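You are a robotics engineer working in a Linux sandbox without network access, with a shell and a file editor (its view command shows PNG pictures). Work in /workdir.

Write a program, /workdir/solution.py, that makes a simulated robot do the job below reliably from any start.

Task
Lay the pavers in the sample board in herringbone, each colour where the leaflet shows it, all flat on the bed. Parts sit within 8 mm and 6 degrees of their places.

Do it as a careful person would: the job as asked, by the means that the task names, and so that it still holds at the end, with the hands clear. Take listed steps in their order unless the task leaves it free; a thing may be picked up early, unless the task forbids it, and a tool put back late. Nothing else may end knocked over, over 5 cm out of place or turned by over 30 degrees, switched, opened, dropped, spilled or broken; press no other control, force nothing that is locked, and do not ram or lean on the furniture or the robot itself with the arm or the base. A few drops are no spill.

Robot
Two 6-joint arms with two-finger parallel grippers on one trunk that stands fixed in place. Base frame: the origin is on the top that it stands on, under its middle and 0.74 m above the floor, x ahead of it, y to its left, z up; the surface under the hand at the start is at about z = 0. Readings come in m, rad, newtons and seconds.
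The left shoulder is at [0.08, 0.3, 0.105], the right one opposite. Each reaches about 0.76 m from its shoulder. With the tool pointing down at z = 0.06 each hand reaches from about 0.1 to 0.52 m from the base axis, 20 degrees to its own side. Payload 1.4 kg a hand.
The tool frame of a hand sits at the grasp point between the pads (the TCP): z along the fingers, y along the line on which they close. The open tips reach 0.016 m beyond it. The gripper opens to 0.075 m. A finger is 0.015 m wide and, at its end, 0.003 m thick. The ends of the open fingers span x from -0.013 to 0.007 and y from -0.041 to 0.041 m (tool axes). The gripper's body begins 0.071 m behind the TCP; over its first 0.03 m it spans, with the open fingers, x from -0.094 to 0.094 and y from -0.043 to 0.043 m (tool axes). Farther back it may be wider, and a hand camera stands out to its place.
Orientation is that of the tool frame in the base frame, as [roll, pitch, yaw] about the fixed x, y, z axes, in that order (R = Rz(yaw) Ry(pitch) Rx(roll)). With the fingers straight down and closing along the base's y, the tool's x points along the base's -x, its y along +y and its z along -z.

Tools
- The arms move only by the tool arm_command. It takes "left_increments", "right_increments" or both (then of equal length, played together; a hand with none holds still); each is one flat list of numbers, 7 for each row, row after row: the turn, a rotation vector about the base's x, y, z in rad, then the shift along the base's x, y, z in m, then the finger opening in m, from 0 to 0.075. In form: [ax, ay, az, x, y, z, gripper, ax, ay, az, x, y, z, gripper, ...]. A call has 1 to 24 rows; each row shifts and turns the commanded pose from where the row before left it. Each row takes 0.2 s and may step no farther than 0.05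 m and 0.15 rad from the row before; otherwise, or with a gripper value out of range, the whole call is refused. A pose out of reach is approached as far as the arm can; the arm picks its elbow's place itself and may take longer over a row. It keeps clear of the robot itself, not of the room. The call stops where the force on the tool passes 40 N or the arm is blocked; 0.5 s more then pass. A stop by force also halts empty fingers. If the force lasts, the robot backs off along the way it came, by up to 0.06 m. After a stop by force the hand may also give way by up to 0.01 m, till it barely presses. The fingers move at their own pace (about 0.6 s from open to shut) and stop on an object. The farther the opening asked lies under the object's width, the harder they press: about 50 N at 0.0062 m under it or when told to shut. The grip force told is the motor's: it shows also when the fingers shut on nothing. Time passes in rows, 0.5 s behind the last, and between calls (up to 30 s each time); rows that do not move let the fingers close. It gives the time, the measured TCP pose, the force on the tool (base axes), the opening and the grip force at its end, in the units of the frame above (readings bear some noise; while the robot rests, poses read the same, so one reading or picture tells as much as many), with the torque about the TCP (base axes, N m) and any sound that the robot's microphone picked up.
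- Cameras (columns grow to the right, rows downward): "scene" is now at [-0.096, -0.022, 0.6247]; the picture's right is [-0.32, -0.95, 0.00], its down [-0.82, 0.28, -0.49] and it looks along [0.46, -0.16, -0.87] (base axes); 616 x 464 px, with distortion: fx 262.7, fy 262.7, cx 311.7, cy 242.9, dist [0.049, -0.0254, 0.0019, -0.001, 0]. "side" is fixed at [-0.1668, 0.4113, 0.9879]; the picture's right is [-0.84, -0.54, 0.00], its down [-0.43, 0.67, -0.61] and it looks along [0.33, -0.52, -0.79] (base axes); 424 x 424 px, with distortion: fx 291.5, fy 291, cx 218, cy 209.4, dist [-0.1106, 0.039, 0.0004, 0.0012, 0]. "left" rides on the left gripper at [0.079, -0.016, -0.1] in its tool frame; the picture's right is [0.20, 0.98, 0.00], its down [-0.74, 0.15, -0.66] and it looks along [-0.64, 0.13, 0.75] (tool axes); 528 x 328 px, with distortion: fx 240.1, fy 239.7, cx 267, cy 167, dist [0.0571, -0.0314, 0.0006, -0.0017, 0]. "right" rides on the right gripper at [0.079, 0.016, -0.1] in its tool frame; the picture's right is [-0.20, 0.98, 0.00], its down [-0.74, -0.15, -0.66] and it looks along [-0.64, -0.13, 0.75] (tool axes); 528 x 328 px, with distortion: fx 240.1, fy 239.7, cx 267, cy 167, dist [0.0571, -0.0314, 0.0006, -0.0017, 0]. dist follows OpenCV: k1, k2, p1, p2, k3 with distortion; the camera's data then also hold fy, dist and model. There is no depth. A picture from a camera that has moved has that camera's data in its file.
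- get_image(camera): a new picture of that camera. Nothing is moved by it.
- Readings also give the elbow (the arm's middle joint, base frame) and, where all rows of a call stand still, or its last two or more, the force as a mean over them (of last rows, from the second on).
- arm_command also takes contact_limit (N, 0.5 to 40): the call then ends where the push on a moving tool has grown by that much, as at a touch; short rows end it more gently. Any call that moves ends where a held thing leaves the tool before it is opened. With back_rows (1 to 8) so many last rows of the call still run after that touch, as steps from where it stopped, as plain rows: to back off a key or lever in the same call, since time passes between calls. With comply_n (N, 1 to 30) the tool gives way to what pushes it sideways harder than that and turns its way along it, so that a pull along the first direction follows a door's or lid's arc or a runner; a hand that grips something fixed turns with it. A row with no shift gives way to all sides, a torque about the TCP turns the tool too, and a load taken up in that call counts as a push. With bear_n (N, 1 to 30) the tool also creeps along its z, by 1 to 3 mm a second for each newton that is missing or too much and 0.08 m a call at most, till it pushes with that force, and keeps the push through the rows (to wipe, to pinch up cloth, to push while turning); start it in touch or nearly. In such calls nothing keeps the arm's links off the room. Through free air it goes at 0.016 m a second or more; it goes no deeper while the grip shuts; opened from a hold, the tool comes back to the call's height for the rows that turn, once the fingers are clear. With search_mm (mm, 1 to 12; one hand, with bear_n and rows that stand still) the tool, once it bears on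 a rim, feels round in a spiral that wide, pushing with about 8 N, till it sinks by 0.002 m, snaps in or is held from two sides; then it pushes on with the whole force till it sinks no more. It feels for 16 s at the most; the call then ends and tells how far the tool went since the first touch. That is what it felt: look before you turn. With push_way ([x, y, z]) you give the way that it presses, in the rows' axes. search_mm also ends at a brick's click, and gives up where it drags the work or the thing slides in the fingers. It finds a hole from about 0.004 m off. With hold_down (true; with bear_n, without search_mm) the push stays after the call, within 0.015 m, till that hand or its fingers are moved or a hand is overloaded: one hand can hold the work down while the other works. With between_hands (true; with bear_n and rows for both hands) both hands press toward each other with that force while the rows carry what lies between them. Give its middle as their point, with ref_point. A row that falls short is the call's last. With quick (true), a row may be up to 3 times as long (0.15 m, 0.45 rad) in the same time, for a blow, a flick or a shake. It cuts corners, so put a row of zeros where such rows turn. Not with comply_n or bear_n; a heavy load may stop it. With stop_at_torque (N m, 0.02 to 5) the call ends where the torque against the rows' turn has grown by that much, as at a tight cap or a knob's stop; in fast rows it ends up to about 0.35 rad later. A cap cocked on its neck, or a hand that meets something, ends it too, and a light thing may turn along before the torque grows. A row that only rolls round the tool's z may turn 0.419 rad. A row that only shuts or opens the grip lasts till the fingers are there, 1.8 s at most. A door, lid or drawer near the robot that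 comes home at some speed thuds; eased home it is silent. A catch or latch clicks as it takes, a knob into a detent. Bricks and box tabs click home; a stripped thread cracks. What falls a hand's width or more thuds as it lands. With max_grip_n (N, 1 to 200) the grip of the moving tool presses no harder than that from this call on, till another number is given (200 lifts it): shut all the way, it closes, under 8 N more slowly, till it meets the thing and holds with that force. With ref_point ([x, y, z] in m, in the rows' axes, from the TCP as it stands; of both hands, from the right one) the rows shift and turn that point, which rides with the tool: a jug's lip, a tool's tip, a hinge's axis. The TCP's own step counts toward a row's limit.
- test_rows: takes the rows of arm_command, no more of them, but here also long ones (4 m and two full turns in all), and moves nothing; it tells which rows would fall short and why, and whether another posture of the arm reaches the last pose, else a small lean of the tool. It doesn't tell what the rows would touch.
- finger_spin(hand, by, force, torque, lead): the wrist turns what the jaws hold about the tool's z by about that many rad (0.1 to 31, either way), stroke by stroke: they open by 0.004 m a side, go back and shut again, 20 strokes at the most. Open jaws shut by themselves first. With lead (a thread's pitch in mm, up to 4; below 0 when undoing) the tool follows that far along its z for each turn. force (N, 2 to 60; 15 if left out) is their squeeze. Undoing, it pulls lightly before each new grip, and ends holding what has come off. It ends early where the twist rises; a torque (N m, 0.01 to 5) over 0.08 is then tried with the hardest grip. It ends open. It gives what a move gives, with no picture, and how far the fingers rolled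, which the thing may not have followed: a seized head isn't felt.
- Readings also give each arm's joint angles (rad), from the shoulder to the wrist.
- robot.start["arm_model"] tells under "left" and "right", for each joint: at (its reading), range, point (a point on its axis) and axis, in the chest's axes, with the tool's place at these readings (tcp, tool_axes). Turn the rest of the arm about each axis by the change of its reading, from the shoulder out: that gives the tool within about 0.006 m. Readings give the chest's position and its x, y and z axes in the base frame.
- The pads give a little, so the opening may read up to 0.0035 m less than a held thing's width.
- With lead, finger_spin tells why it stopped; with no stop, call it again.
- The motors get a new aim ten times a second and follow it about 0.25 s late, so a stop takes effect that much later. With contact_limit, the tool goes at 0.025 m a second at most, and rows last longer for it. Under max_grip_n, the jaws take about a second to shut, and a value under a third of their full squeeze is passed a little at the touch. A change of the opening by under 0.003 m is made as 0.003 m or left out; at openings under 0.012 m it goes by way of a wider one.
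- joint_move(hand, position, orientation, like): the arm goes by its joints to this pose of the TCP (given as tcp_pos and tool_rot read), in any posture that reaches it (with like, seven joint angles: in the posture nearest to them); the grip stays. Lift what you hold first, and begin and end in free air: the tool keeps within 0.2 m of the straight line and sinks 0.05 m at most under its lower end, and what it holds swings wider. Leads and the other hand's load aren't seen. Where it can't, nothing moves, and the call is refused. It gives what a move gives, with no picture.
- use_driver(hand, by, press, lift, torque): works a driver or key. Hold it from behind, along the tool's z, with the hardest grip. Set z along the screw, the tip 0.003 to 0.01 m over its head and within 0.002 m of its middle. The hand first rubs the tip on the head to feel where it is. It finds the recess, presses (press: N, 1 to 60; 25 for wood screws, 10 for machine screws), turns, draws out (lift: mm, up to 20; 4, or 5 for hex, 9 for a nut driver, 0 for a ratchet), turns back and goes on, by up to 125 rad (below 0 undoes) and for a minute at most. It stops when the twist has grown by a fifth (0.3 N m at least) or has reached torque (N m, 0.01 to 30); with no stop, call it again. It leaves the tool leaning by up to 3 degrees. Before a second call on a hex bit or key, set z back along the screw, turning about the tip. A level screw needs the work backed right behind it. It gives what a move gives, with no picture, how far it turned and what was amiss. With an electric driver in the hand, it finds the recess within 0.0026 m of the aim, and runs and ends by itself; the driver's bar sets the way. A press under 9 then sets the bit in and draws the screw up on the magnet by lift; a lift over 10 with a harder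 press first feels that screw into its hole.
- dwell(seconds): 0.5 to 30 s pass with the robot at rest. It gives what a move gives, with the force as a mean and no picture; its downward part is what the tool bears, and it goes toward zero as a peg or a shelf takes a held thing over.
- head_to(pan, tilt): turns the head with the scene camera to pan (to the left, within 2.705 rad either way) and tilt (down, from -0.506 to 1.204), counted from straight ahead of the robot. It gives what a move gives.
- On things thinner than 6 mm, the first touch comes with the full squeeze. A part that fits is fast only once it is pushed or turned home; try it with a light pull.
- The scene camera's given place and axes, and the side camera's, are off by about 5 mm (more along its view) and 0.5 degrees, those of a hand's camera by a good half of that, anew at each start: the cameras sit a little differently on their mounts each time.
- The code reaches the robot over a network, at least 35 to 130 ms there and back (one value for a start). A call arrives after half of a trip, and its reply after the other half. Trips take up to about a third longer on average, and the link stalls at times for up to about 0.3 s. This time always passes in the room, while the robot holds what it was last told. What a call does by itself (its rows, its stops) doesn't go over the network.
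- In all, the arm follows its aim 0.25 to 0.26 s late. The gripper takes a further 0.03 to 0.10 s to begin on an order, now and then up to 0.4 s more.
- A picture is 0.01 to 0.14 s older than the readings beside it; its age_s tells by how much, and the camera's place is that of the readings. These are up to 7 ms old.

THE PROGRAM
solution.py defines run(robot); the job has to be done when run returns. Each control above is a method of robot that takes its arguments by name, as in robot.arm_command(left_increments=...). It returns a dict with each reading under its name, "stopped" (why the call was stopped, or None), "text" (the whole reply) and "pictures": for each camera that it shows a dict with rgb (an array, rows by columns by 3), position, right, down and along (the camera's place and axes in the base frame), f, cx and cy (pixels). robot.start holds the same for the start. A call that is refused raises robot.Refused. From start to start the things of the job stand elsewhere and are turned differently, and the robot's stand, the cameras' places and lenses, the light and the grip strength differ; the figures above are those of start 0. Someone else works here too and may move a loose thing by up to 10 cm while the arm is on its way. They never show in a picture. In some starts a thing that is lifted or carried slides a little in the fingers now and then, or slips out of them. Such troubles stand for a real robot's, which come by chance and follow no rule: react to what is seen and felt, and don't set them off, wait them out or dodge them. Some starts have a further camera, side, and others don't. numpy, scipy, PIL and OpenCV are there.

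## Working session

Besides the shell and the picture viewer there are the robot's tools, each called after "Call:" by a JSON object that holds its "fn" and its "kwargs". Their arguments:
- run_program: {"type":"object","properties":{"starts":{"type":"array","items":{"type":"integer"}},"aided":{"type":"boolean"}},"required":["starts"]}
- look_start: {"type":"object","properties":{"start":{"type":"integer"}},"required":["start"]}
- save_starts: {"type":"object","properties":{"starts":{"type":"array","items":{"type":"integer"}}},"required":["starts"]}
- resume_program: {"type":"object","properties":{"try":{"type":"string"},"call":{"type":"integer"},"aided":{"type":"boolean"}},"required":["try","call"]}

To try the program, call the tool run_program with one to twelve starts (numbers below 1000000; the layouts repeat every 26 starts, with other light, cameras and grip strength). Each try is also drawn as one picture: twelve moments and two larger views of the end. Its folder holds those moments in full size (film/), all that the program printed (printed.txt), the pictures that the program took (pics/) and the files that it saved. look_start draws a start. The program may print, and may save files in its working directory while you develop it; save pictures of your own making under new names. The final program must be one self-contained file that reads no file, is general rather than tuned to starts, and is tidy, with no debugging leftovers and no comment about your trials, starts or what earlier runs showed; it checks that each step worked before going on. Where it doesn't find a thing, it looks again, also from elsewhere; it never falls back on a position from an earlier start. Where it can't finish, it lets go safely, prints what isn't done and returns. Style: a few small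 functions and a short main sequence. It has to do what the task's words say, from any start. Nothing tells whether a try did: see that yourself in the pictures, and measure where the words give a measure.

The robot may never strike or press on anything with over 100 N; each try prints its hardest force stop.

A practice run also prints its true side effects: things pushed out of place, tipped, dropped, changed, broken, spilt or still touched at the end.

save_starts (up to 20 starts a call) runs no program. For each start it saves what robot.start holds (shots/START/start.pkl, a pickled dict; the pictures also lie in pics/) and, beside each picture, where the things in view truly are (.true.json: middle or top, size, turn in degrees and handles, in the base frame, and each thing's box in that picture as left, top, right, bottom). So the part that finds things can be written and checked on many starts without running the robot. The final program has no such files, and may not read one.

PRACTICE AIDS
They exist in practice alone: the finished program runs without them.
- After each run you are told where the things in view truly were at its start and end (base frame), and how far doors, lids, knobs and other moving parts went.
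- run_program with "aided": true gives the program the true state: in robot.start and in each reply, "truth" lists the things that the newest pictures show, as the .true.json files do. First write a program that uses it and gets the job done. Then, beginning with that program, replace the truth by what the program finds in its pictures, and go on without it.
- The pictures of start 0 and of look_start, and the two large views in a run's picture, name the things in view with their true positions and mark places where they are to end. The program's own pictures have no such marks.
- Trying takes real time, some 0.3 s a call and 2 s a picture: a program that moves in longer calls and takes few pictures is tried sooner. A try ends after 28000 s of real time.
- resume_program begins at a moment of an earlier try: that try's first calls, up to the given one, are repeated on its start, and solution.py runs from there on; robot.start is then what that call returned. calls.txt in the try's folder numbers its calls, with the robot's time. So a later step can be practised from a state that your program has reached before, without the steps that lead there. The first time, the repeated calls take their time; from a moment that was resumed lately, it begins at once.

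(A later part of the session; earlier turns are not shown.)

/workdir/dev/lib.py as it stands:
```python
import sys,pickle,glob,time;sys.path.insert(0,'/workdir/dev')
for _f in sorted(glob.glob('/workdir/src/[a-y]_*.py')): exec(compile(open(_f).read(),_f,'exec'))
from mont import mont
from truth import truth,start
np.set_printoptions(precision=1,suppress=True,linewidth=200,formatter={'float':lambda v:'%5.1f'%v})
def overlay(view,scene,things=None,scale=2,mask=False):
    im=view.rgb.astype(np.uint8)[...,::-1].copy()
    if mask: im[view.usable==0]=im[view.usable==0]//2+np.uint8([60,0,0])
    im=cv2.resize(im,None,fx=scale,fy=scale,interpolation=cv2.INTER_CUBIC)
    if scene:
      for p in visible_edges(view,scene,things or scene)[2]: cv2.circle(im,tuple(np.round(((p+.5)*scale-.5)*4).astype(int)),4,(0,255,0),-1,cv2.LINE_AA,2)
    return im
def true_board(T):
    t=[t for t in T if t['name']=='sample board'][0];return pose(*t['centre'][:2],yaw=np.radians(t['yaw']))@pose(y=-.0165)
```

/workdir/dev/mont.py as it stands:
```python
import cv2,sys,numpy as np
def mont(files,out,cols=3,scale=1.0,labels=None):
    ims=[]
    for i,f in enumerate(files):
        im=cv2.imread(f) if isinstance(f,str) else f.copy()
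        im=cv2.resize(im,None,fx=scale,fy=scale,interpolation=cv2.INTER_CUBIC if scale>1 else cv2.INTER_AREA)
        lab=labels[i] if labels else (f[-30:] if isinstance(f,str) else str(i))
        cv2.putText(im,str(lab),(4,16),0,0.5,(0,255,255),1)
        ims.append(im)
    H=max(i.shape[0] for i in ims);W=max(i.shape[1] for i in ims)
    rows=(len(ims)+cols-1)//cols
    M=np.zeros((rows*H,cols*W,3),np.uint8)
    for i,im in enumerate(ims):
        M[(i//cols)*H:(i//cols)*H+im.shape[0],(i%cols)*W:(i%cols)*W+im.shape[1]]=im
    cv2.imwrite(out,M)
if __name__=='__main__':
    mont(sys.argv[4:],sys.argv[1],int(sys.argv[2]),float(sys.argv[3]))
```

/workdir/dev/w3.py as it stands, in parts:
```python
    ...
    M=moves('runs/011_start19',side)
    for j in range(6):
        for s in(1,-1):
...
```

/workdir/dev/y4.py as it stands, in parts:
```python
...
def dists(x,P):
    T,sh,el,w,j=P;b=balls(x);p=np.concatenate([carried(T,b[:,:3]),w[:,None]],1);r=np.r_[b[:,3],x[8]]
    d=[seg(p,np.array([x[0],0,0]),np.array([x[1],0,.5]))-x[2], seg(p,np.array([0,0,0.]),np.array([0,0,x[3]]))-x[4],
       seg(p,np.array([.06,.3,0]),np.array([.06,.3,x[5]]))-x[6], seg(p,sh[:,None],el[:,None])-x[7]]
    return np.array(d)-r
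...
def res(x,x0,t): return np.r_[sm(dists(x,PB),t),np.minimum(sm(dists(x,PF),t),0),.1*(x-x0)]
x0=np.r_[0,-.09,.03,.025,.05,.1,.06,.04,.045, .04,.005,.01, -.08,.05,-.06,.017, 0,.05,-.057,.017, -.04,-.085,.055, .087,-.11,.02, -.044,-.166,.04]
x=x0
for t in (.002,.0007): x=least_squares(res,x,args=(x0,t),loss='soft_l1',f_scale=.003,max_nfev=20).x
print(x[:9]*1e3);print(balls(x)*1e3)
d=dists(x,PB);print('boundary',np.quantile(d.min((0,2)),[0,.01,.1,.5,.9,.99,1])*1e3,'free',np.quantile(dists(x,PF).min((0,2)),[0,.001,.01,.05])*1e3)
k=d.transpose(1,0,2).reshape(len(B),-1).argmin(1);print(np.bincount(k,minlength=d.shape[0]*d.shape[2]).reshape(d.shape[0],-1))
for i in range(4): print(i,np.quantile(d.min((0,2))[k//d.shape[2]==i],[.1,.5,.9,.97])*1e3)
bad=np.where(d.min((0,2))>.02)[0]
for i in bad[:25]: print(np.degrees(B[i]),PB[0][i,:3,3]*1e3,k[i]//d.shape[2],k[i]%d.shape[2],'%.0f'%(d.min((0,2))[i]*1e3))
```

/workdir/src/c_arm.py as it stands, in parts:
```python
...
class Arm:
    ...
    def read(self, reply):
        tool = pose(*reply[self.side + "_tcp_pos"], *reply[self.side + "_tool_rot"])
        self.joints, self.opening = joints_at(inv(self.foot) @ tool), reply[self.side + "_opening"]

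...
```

```bash
cd /workdir && sed -i "1s/.*/exec(open('dev\/y3.py').read().split('\\\\ndef dists')[0])/" dev/y4.py && time python3 dev/y4.py
```

```text
[ 42.9 -159.1  20.6  30.2  52.9  -0.1  89.4  46.9  71.1]
[[  0.0  38.4  -0.2  11.3]
 [  0.0 -38.4  -0.2  11.3]
 [-80.6  51.8 -64.2  16.7]
 [-80.6 -51.8 -64.2  16.7]
 [-17.5  33.3 -62.3  37.4]
 [-17.5 -33.3 -62.3  37.4]
 [-44.2   0.0 -91.2  53.9]
 [ 81.0   0.0 -116.9  15.7]
 [-41.0   0.0 -164.1  36.4]]
boundary [-37.2 -19.1  -7.2   0.7  13.9  27.2  40.5] free [-22.2 -18.0  -7.5   1.6]
[[  9  30  44  86   8  44  29  82   0  36]
 [ 28  88   5  29   1  23   4   1   0   0]
 [ 46  31   4   4   3   2   0   0   0   0]
 [ 18  13  26  24  94  63   1 166   0   3]]
0 [ -7.2   0.2  10.3  15.9]
1 [ -4.4   0.5   6.1  13.1]
2 [-13.0   5.5  25.3  30.7]
3 [ -7.0   0.8  16.6  19.7]
[-83.1 -25.7 146.9  55.0  14.1 103.2] [ 79.6 129.0  22.6] 3 2 29
[-56.8  -9.9 130.4  77.8   2.5 100.4] [110.8 156.9  60.1] 3 2 34
[-47.9 -15.8 135.8  68.3  -1.7  64.0] [118.4 169.2  54.6] 3 4 20
[-78.1  -5.3 133.6  25.9  25.4  55.3] [161.1   7.4  36.5] 1 7 20
[-67.5 -30.4 147.0  56.6   3.7  95.0] [ 92.4 135.2  36.1] 3 4 21
[-55.2   0.8 129.6  73.3 -22.2 -83.9] [124.9 167.1  33.8] 2 1 25
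[-98.6  -7.6 132.5  66.2  14.7 -23.0] [ 97.7 156.4  57.2] 0 9 29
[-103.4  -7.9 132.6  70.0   4.6 104.1] [ -7.4 143.5  38.6] 0 9 21
[-101.3  -8.4 126.4  75.9 -17.4 -105.8] [ 15.8 126.5  63.2] 0 9 27
[105.1  -6.6 135.2  65.9 -15.1  46.5] [ 96.9 447.6  49.8] 2 0 25
[-61.3 -29.7 150.1  46.1  -5.4  49.4] [ 93.1 137.9  25.5] 2 4 26
[-65.9 -22.0 135.4  67.2   3.0  55.3] [ 93.1 159.1  65.9] 3 4 24
[-79.0  -7.3 127.8  72.0  -1.9 -46.8] [114.0 161.3  65.2] 2 1 39
[109.7  -3.9 140.5  61.3 -26.3  71.4] [118.1 467.4  41.4] 2 2 31
[-40.9  -6.1 133.1  73.7 -17.1  59.1] [ 98.2 154.6  68.4] 3 4 26
[-50.1  -8.7 130.9  74.5   4.2  80.2] [127.4 170.9  55.7] 2 0 27
[-48.2 -13.8 138.9  60.7  26.0 -18.3] [209.1 261.5  57.6] 3 7 20
[-45.4  -8.5 134.4  69.9  -7.9  70.7] [110.8 157.4  50.9] 3 4 28
[-69.1  21.9 118.7  80.6   6.9  63.5] [ 93.9 157.7  28.2] 2 0 31
[-75.2 -30.3 150.7  48.6  26.9  89.2] [139.2 141.1  22.9] 2 4 27
[-73.2  -2.1 132.2  67.1  10.0  65.3] [ 92.2 156.8  28.6] 2 0 21
[-84.6 -12.9 137.9  64.7   3.2 -75.3] [125.3 160.2  38.6] 2 1 24
[-34.6   6.1 128.4  77.5 -14.2 -34.0] [137.7 225.9  53.2] 2 1 25
[ 88.2  -2.0 142.8  54.2 -32.7  79.1] [191.0 450.9  35.1] 2 2 27
[-52.7  -1.9 131.9  67.7  -5.3  49.9] [105.1 160.0  40.8] 2 0 22
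real	0m15.544s
user	0m16.500s
sys	0m1.601s
```

```bash
cd /workdir && python3 - <<'E'
s=open('dev/y4.py').read()
s=s.replace("seg(p,sh[:,None],el[:,None])-x[7]]","seg(p,sh[:,None],el[:,None])-x[7],seg(p,np.array([.06,.3-x[29],x[31]]),np.array([.06,.3+x[29],x[31]]))-x[30],seg(p,np.array([x[32],0,x[33]]),np.array([x[32],0,x[34]]))-x[35]]")
s=s.replace("-.044,-.166,.04]","-.044,-.166,.04, .09,.04,0, 0,.1,.25,.03]").replace("range(4)","range(6)").replace("bad[:25]","bad[:12]").replace("for t in (.002,.0007)","for t in (.004,.002,.0007)").replace("print(x[:9]*1e3)","print(x[:9]*1e3,x[29:]*1e3)").replace("print(i,np.q","(k//d.shape[2]==i).any() and print(i,np.q")
open('dev/y4.py','w').write(s)
E
time python3 dev/y4.py
```

```text
[ 39.6 -155.7  27.2  27.6  58.0 133.7  48.9  50.6  62.2] [ 72.1  48.9  32.3 -29.0 100.0 245.7   1.0]
[[  0.0  38.8   4.2   5.3]
 [  0.0 -38.8   4.2   5.3]
 [-81.2  52.7 -65.1  11.5]
 [-81.2 -52.7 -65.1  11.5]
 [-15.5  32.4 -53.9  30.4]
 [-15.5 -32.4 -53.9  30.4]
 [-45.2   0.0 -92.2  48.4]
 [ 84.4   0.0 -116.0   8.2]
 [-41.1   0.0 -164.3  33.0]]
boundary [-25.1 -17.1  -6.0   0.7   9.4  20.8  24.6] free [-19.9 -14.5  -5.9   1.6]
[[ 10  30  45  89   8  40  31  80   0  28]
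 [ 27  89   3  27   2  24   5   1   0   0]
 [  0   0   0   0   0   0   0   0   0   1]
 [  9   7  22  24  79  62   1 154   0   0]
 [ 71  46   5   7  11   6   0   1   0   0]
 [  0   0   0   0   0   0   0   0   0   0]]
0 [ -6.6   0.4   9.2  16.1]
1 [ -3.8   0.2   5.3  11.4]
2 [  0.3   0.3   0.3   0.3]
3 [ -6.3   0.9  14.2  20.0]
4 [ -4.9   0.9   7.2  10.4]
[-34.4 -13.1 133.8  67.7 -14.8 -29.1] [153.5 209.7  56.5] 3 7 20
[-78.1  -5.3 133.6  25.9  25.4  55.3] [161.1   7.4  36.5] 1 7 22
[ 14.3 -36.3 146.6  45.4  22.2 -23.3] [203.8 418.0  70.5] 3 7 23
[-44.1 -21.1 145.4  41.4   0.5 -23.9] [203.8 187.3  20.4] 3 7 20
[-103.4  -7.9 132.6  70.0   4.6 104.1] [ -7.4 143.5  38.6] 0 9 24
[-101.3  -8.4 126.4  75.9 -17.4 -105.8] [ 15.8 126.5  63.2] 4 1 25
[  4.6 -42.1 144.2  58.7  32.7 -20.8] [175.1 412.7 100.6] 3 7 21
[-34.5 -28.5 135.4  61.6   9.7 -17.6] [208.3 248.0  83.9] 3 7 20
[-43.8 -14.2 139.7  56.3 -15.3 -32.2] [150.1 184.2  28.3] 4 1 21
[-34.5 -16.2 137.3  60.0 -23.3 -34.3] [156.3 181.6  47.5] 3 7 21
[-48.2 -13.8 138.9  60.7  26.0 -18.3] [209.1 261.5  57.6] 3 7 23
[ 23.9 -11.3 134.9  67.4  -6.4 -27.1] [169.9 350.1  48.6] 3 7 21
real	0m41.601s
user	0m42.120s
sys	0m4.281s
```

```bash
cd /workdir/runs && sed -n '/^ *734 /,/^ *802 /p' 015_start24/trace.txt | cut -c1-150; cd 015_start24; python3 ../../dev/mont.py /tmp/a.png 3 0.6 $(ls ov07[3-9]*.jpg | awk 'NR%3==1' | head -12); ls ov07[3-9]*.jpg | awk 'NR%3==1' | head -12 | tr '\n' ' '
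```

```text
 734  990.0   test []
 734  990.0 pick right buff(0.407,-0.656,0.013,-82) lean -0.30 q [-45.6  43.6  64.0  55.1 -10.4 -34.3]
 738  999.1   align cam [ -0.7   0.3  -2.6  -0.4   0.2   0.1] 0.90 sd [  4.5   4.7   1.3   0.7   0.5   1.0]
 739 1001.0   go True tip [431.5 -659.7  39.3] err [ 23.5  -3.6   4.3] F [-3.1, 3.2, -0.4]
 740 1001.0   align cam [ -0.3  -0.3  -0.0  -0.5   0.1   0.3] 0.83 sd [  1.0   1.0   0.6   0.5   0.4   0.7]
 741 1003.1   go True tip [428.4 -656.9  38.6] err [ 20.4  -0.9   3.6] F [-1.4, 0.9, 0.1]
 742 1003.1   align cam [  0.1  -0.2  -0.0  -0.1   0.0  -0.0] 0.89 sd [  0.8   0.8   0.5   0.4   0.3   0.6]
 743 1005.2   go True tip [424.9 -653.9  35.5] err [ 16.8   2.2   0.5] F [-2.8, 2.2, -1.2]
 744 1005.2   align cam [  0.0  -0.1  -0.2   0.0   0.1  -0.0] 0.89 sd [  0.7   0.7   0.4   0.4   0.3   0.5]
 745 1007.1   go True tip [425.4 -655.2  35.9] err [ 17.1   1.0   0.9] F [-2.1, 1.8, 0.0]
 746 1007.1   align cam [  0.0   0.1   0.1  -0.0  -0.0  -0.0] 0.90 sd [  0.6   0.6   0.4   0.3   0.3   0.5]
 747 1009.2   go True tip [429.2 -654.0  29.0] err [ 21.2   2.3  14.0] F [-2.4, 4.2, 4.9]
 748 1009.2   align cam [ -0.1   0.6  -0.7   0.1  -0.0   0.0] 0.80 sd [  0.6   0.6   0.4   0.3   0.2   0.5]
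 749 1011.4   go True tip [428.5 -655.1  27.9] err [ 21.3   1.3  12.9] F [-3.1, 4.1, 7.5]
 750 1011.4   align cam [  0.5   0.8  -0.9   0.0  -0.0  -0.0] 0.81 sd [  0.7   0.7   0.4   0.3   0.2   0.4]
 751 1013.5   go True tip [428.3 -655.2  27.5] err [ 21.9   2.3  12.5] F [0.9, 4.5, 10.3]
 752 1013.5   align cam [  0.2   0.5  -0.8   0.0  -0.0  -0.0] 0.83 sd [  0.6   0.7   0.4   0.3   0.2   0.4]
 753 1015.6   go True tip [427.9 -656.3  28.0] err [ 21.9   1.8  13.0] F [0.8, 5.2, 13.9]
 754 1015.6   align cam [  0.1   0.4  -0.5  -0.0   0.0   0.0] 0.83 sd [  0.6   0.6   0.4   0.3   0.2   0.4]
 756 1018.3 !! pick failed
 760 1024.2   align cam [  0.0   0.0   0.0  -0.0  -0.0  -0.0] 0.00 0.00 0.00 0.00 0.00 0.00 0.00 0.00 0.00 0.00 0.00 0.00 0.00 sd [  2.7   2.8   2.8  
 761 1024.2   align held [ -1.1  -0.1   0.0   0.0   0.0  -2.6] 0.76 sd [  0.2   0.2   0.0   0.0   0.0   0.4]
 761 1024.2 fallen 0.76 buff(0.409,-0.661,0.013,-81) tilt 0 true(0.403,-0.655,0.013,10,tilt 0) 0
 761 1024.2 !! recover True
 763 1031.4   test []
 764 1031.4   test ["row 14, 15, 16, 17, 18 (row 14: the arm would meet the robot's body; short by 0.037 m and 0.087 rad;"]
 764 1031.4 refused
 766 1035.5   test []
 767 1035.5   test []
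 767 1035.5 pick right buff(0.409,-0.661,0.013,-171) lean 0.60 q [-62.3  37.6  89.2  38.1  31.8 -111.2]
 771 1043.9   align cam [ -4.5   3.2  -1.3  -0.5   0.6   1.4] 0.90 sd [  3.7   4.8   2.7   0.8   0.7   0.9]
 772 1047.8   go True tip [415.6 -644.3   7.1] err [ -3.8  13.8 -27.9] F [-3.1, 4.4, 7.2]
 773 1047.8   align cam [ -2.6   2.0  -1.4   0.0   0.1  -0.0] 0.91 sd [  0.8   1.0   0.8   0.8   0.8   0.8]
 774 1050.3   go True tip [415.2 -646.3   3.2] err [ -4.4  11.6 -31.8] F [-8.5, 0.0, 10.5]
 775 1050.3   align cam [ -0.0   0.9  -1.1  -0.1  -0.0  -0.1] 0.92 sd [  0.6   0.8   0.6   0.7   0.8   0.7]
 777 1054.0   go True tip [416.0 -648.7   2.9] err [ -3.8   8.6 -32.1] F [-12.6, -2.2, 17.6]
 778 1054.0   align cam [  0.6   0.6  -1.6  -0.1   0.1  -0.0] 0.92 sd [  0.6   0.8   0.6   0.7   0.8   0.6]
 779 1056.3   go True tip [420.7 -648.4   7.0] err [  0.7   8.5 -28.0] F [-9.5, -1.1, 10.5]
 780 1056.3   align cam [ -0.4  -0.2   0.7  -0.0   0.2  -0.0] 0.92 sd [  0.6   0.7   0.5   0.6   0.7   0.6]
 781 1058.2   go True tip [421.6 -650.7   4.9] err [  1.8   6.3 -10.1] F [-12.3, -1.8, 18.6]
 782 1058.2   align cam [  0.5   0.1  -0.5  -0.0  -0.1  -0.0] 0.92 sd [  0.5   0.6   0.5   0.6   0.7   0.5]
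 783 1060.2   go True tip [421.7 -652.8   5.3] err [  2.0   4.3  -9.7] F [-11.7, -1.8, 19.6]
 784 1060.2   align cam [ -0.1   0.1  -0.0  -0.0   0.0  -0.0] 0.89 sd [  0.5   0.6   0.4   0.5   0.6   0.5]
 786 1063.5   go True tip [422.3 -652.2   5.8] err [  2.5   4.6  -9.2] F [-9.9, -1.0, 18.0]
 787 1063.5   align cam [  0.1  -0.1  -0.1  -0.0   0.0   0.0] 0.92 sd [  0.6   0.8   0.5   0.5   0.6   0.5]
 788 1065.4   go True tip [422.9 -651.2   5.4] err [  3.1   5.7  -9.6] F [-7.9, -0.8, 18.6]
 789 1065.4   align cam [  0.1   0.0  -0.0  -0.0  -0.0  -0.0] 0.92 sd [  0.6   0.7   0.5   0.5   0.6   0.5]
 793 1072.5   align held [ -0.2  -0.4  -0.0   0.0   0.3   0.2] 0.92 sd [  0.2   0.3   0.6   0.8   2.7   0.4]
 793 1072.5 picked hold [ -6.1   0.4  -8.7   0.1  38.3  -0.2] tips [  6.1  -0.2  -2.2] bias [ -0.7   0.3   0.6   1.7   0.7  -1.2] [ 14.1  -4.6   1.5]
 798 1085.3   align held [  0.0   0.0   0.0   0.0   0.0   0.0] 0.57 sd [  0.0   0.0   0.0   0.0   0.0   0.0]
 798 1085.3   align held [  1.2  -0.2   4.3   0.0  -0.5   0.0] 0.62 sd [  0.3   0.2   0.7   0.3   2.6   0.2]
 798 1085.3   align cam [ -5.0  -5.0  -3.0   2.2  -0.1  -0.8] 0.90 0.00 0.04 0.00 0.00 0.00 0.88 0.55 0.29 0.37 0.88 0.90 0.69 sd [  0.4   0.2   0.3  
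 799 1090.0 !! STOP  the force on the tool passed its limit at 42 N (the reading
 799 1090.0   go False tip [205.8 -235.9  27.9] err [ 23.1  34.0 -11.8] F [1.3, 1.5, 1.4]
 800 1090.0   align held [  0.0   0.0   0.0  -0.0  -0.0  -0.0] 0.18 sd [  0.0   0.0   0.0   0.0   0.0   0.0]
 800 1090.0   align held [  5.9   0.1   2.6  -0.0  -1.1  -0.0] 0.73 sd [  0.2   0.2   0.5   0.3   2.4   0.2]
 800 1090.0 slid [  2.6  -1.1]
 800 1090.0   align cam [  1.4   2.0   1.7  -0.3   0.3  -0.1] 0.82 0.00 0.00 0.00 0.00 0.00 0.84 0.56 0.33 0.27 0.88 0.89 0.58 sd [  0.3   0.2   0.2  
 800 1090.0 lower 36 err [-18.1 -38.9  26.2  -1.4   1.5   2.4] miss 39.1 aim [132.2 -26.9] lag [0, 0, 0, 0, 0, 0]
 801 1095.9   go True tip [201.4 -240.2  27.1] err [ 18.6  35.8  -2.3] F [-4.1, 28.4, 22.5]
 802 1095.9   align held [  0.0  -0.0   0.0  -0.0   0.0   0.0] 0.56 sd [  0.0   0.0   0.0   0.0   0.0   0.0]
ov0738c.jpg ov0744c.jpg ov0750c.jpg ov0760c.jpg ov0773c.jpg ov0780c.jpg ov0787c.jpg ov0798c.jpg 
```

View /tmp/a.png

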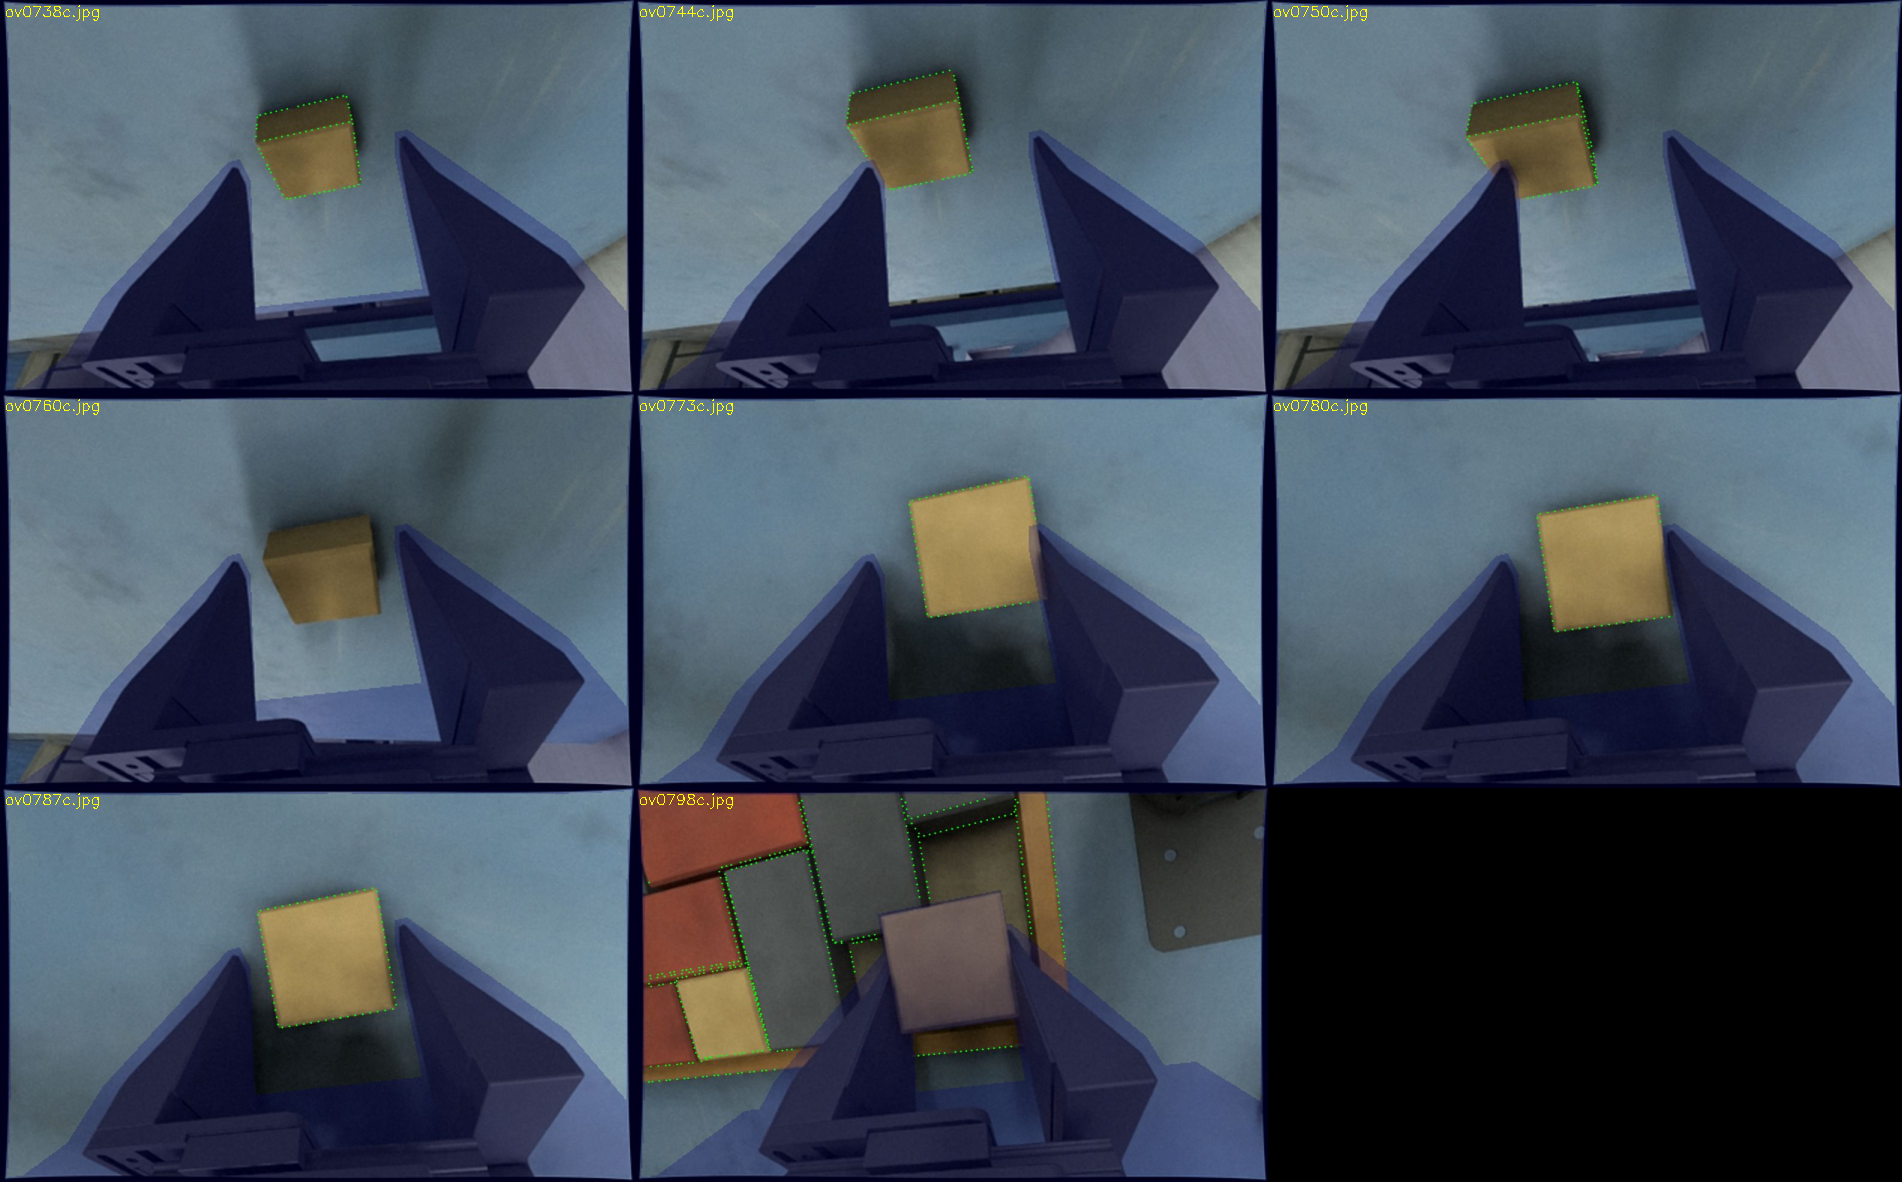

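```bash
cd /workdir && cat > /tmp/y.py <<'E'
exec(open('dev/lib.py').read())
for run,ns in (('015_start24',[617,618,619,622,667,668,670,797,799,801,804,807,810,812,814,816,818,820,822,824,826,829,838,840]),('015_start0',[39,40,41,42,43,194,195,196,361,362,363,526,527,528])):
  L=pickle.load(open(f'runs/{run}/log.pkl','rb'))
  for n in ns:
    name,k,o=L[n];print(n,name,[a[:4] for a in k],o.get('left_tcp_pos'),o.get('right_tcp_pos'),(o.get('stopped') or '')[:60],[ (a,v) for a,v in o.items() if 'reach' in a])
E
python3 /tmp/y.py
```

```text
617 arm_command ['righ'] [0.4245, 0.5361, 0.329] [0.2925, -0.238, 0.0877]  []
618 arm_command ['righ'] [0.4245, 0.5361, 0.3291] [0.2987, -0.2388, 0.0929]  []
619 arm_command ['left'] [0.4231, 0.5273, 0.3325] [0.2987, -0.2381, 0.0933] stopped in row 7 (left hand): the arm was blocked (hand on s []
622 arm_command ['righ'] [0.4236, 0.526, 0.3316] [0.3942, -0.226, 0.1304]  []
667 arm_command ['righ'] [0.4231, 0.5259, 0.3318] [0.332, -0.2169, 0.0898]  []
668 arm_command ['left'] [0.4183, 0.527, 0.3371] [0.3318, -0.2164, 0.0898] stopped in row 7 (left hand): the arm was blocked (hand on s []
670 get_image ['came'] None None  []
797 arm_command ['righ'] [0.4126, 0.5331, 0.3498] [0.1873, -0.2131, 0.0498]  []
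799 arm_command ['righ'] [0.4149, 0.5238, 0.3483] [0.1925, -0.2206, 0.0374] stopped in row 18 (right hand): the force on the tool passed []
801 arm_command ['righ'] [0.4156, 0.5217, 0.3482] [0.1903, -0.2255, 0.0391]  []
804 arm_command ['righ'] [0.4161, 0.5204, 0.3483] [0.1956, -0.2211, 0.0392] stopped in row 8 (right hand): the force on the tool passed  []
807 arm_command ['righ'] [0.4166, 0.5197, 0.348] [0.1962, -0.2212, 0.0385] stopped in row 11 (right hand): the force on the tool passed []
810 arm_command ['righ'] [0.4168, 0.5193, 0.348] [0.1967, -0.2209, 0.0384] stopped in row 11 (right hand): the force on the tool passed []
812 arm_command ['righ'] [0.4171, 0.5187, 0.348] [0.197, -0.2212, 0.0384] stopped in row 14 (right hand): the force on the tool passed []
814 arm_command ['righ'] [0.417, 0.5187, 0.3479] [0.1973, -0.2212, 0.0385] stopped in row 14 (right hand): the force on the tool passed []
816 arm_command ['righ'] [0.417, 0.5187, 0.3479] [0.1976, -0.2212, 0.0385] stopped in row 14 (right hand): the force on the tool passed []
818 arm_command ['righ'] [0.417, 0.5187, 0.3479] [0.1978, -0.2213, 0.0385] stopped in row 12 (right hand): the force on the tool passed []
820 arm_command ['righ'] [0.417, 0.5187, 0.3479] [0.1982, -0.2215, 0.0384] stopped in row 13 (right hand): the force on the tool passed []
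822 arm_command ['righ'] [0.417, 0.5188, 0.3479] [0.1985, -0.2216, 0.0383] stopped in row 13 (right hand): the force on the tool passed []
824 arm_command ['righ'] [0.417, 0.5187, 0.3479] [0.1987, -0.2218, 0.0382] stopped in row 13 (right hand): the force on the tool passed []
826 arm_command ['righ'] [0.417, 0.5187, 0.3479] [0.199, -0.222, 0.038] stopped in row 14 (right hand): the force on the tool passed []
829 arm_command ['righ'] [0.417, 0.5188, 0.3478] [0.1895, -0.2332, 0.0854]  []
838 arm_command ['righ'] [0.417, 0.5188, 0.3478] [0.2761, -0.0929, 0.1322]  []
840 arm_command ['righ'] [0.417, 0.5187, 0.3477] [0.38, -0.636, 0.3939]  []
39 arm_command ['righ'] [0.3944, 0.6122, 0.4091] [0.2306, 0.0602, 0.0909]  []
40 get_image ['came'] None None  []
41 arm_command ['righ'] [0.3951, 0.6098, 0.4099] [0.2393, -0.0352, 0.1323] stopped in row 6 (right hand): the held thing left the tool; []
42 arm_command ['righ'] [0.3952, 0.6096, 0.41] [0.2398, -0.0344, 0.1435]  []
43 arm_command ['righ'] [0.3952, 0.6096, 0.41] [0.2392, -0.0361, 0.1426]  []
194 arm_command ['righ'] [0.3947, 0.6096, 0.4091] [0.144, -0.1993, 0.0764]  []
195 arm_command ['righ'] [0.3947, 0.6096, 0.4091] [0.1422, -0.2005, 0.0585]  [('right hand out of reach, approached as far as the arm can', "row 5 (row 5: the arm would meet the robot's body; short by 0.005 m and 0.0 rad)")]
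196 arm_command ['righ'] [0.3947, 0.6096, 0.4091] [0.1405, -0.2005, 0.0897]  []
361 arm_command ['left'] [0.5294, 0.2128, 0.118] [0.3771, -0.6351, 0.4029]  []
362 arm_command ['left'] [0.535, 0.2114, 0.1281] [0.3771, -0.6351, 0.403]  [('left hand out of reach, approached as far as the arm can', 'row 1 (row 1: joint 4 at its end (1 is at the shoulder); short by 0.01 m and 0.017 rad)')]
363 get_image ['came'] None None  []
526 get_image ['came'] None None  []
527 arm_command ['righ'] [0.3919, 0.6078, 0.3932] [0.2629, -0.22, 0.0525] stopped in row 1 (right hand): the force on the tool passed  []
528 arm_command ['righ'] [0.3922, 0.6074, 0.3931] [0.2796, -0.2128, 0.0612]  []
```

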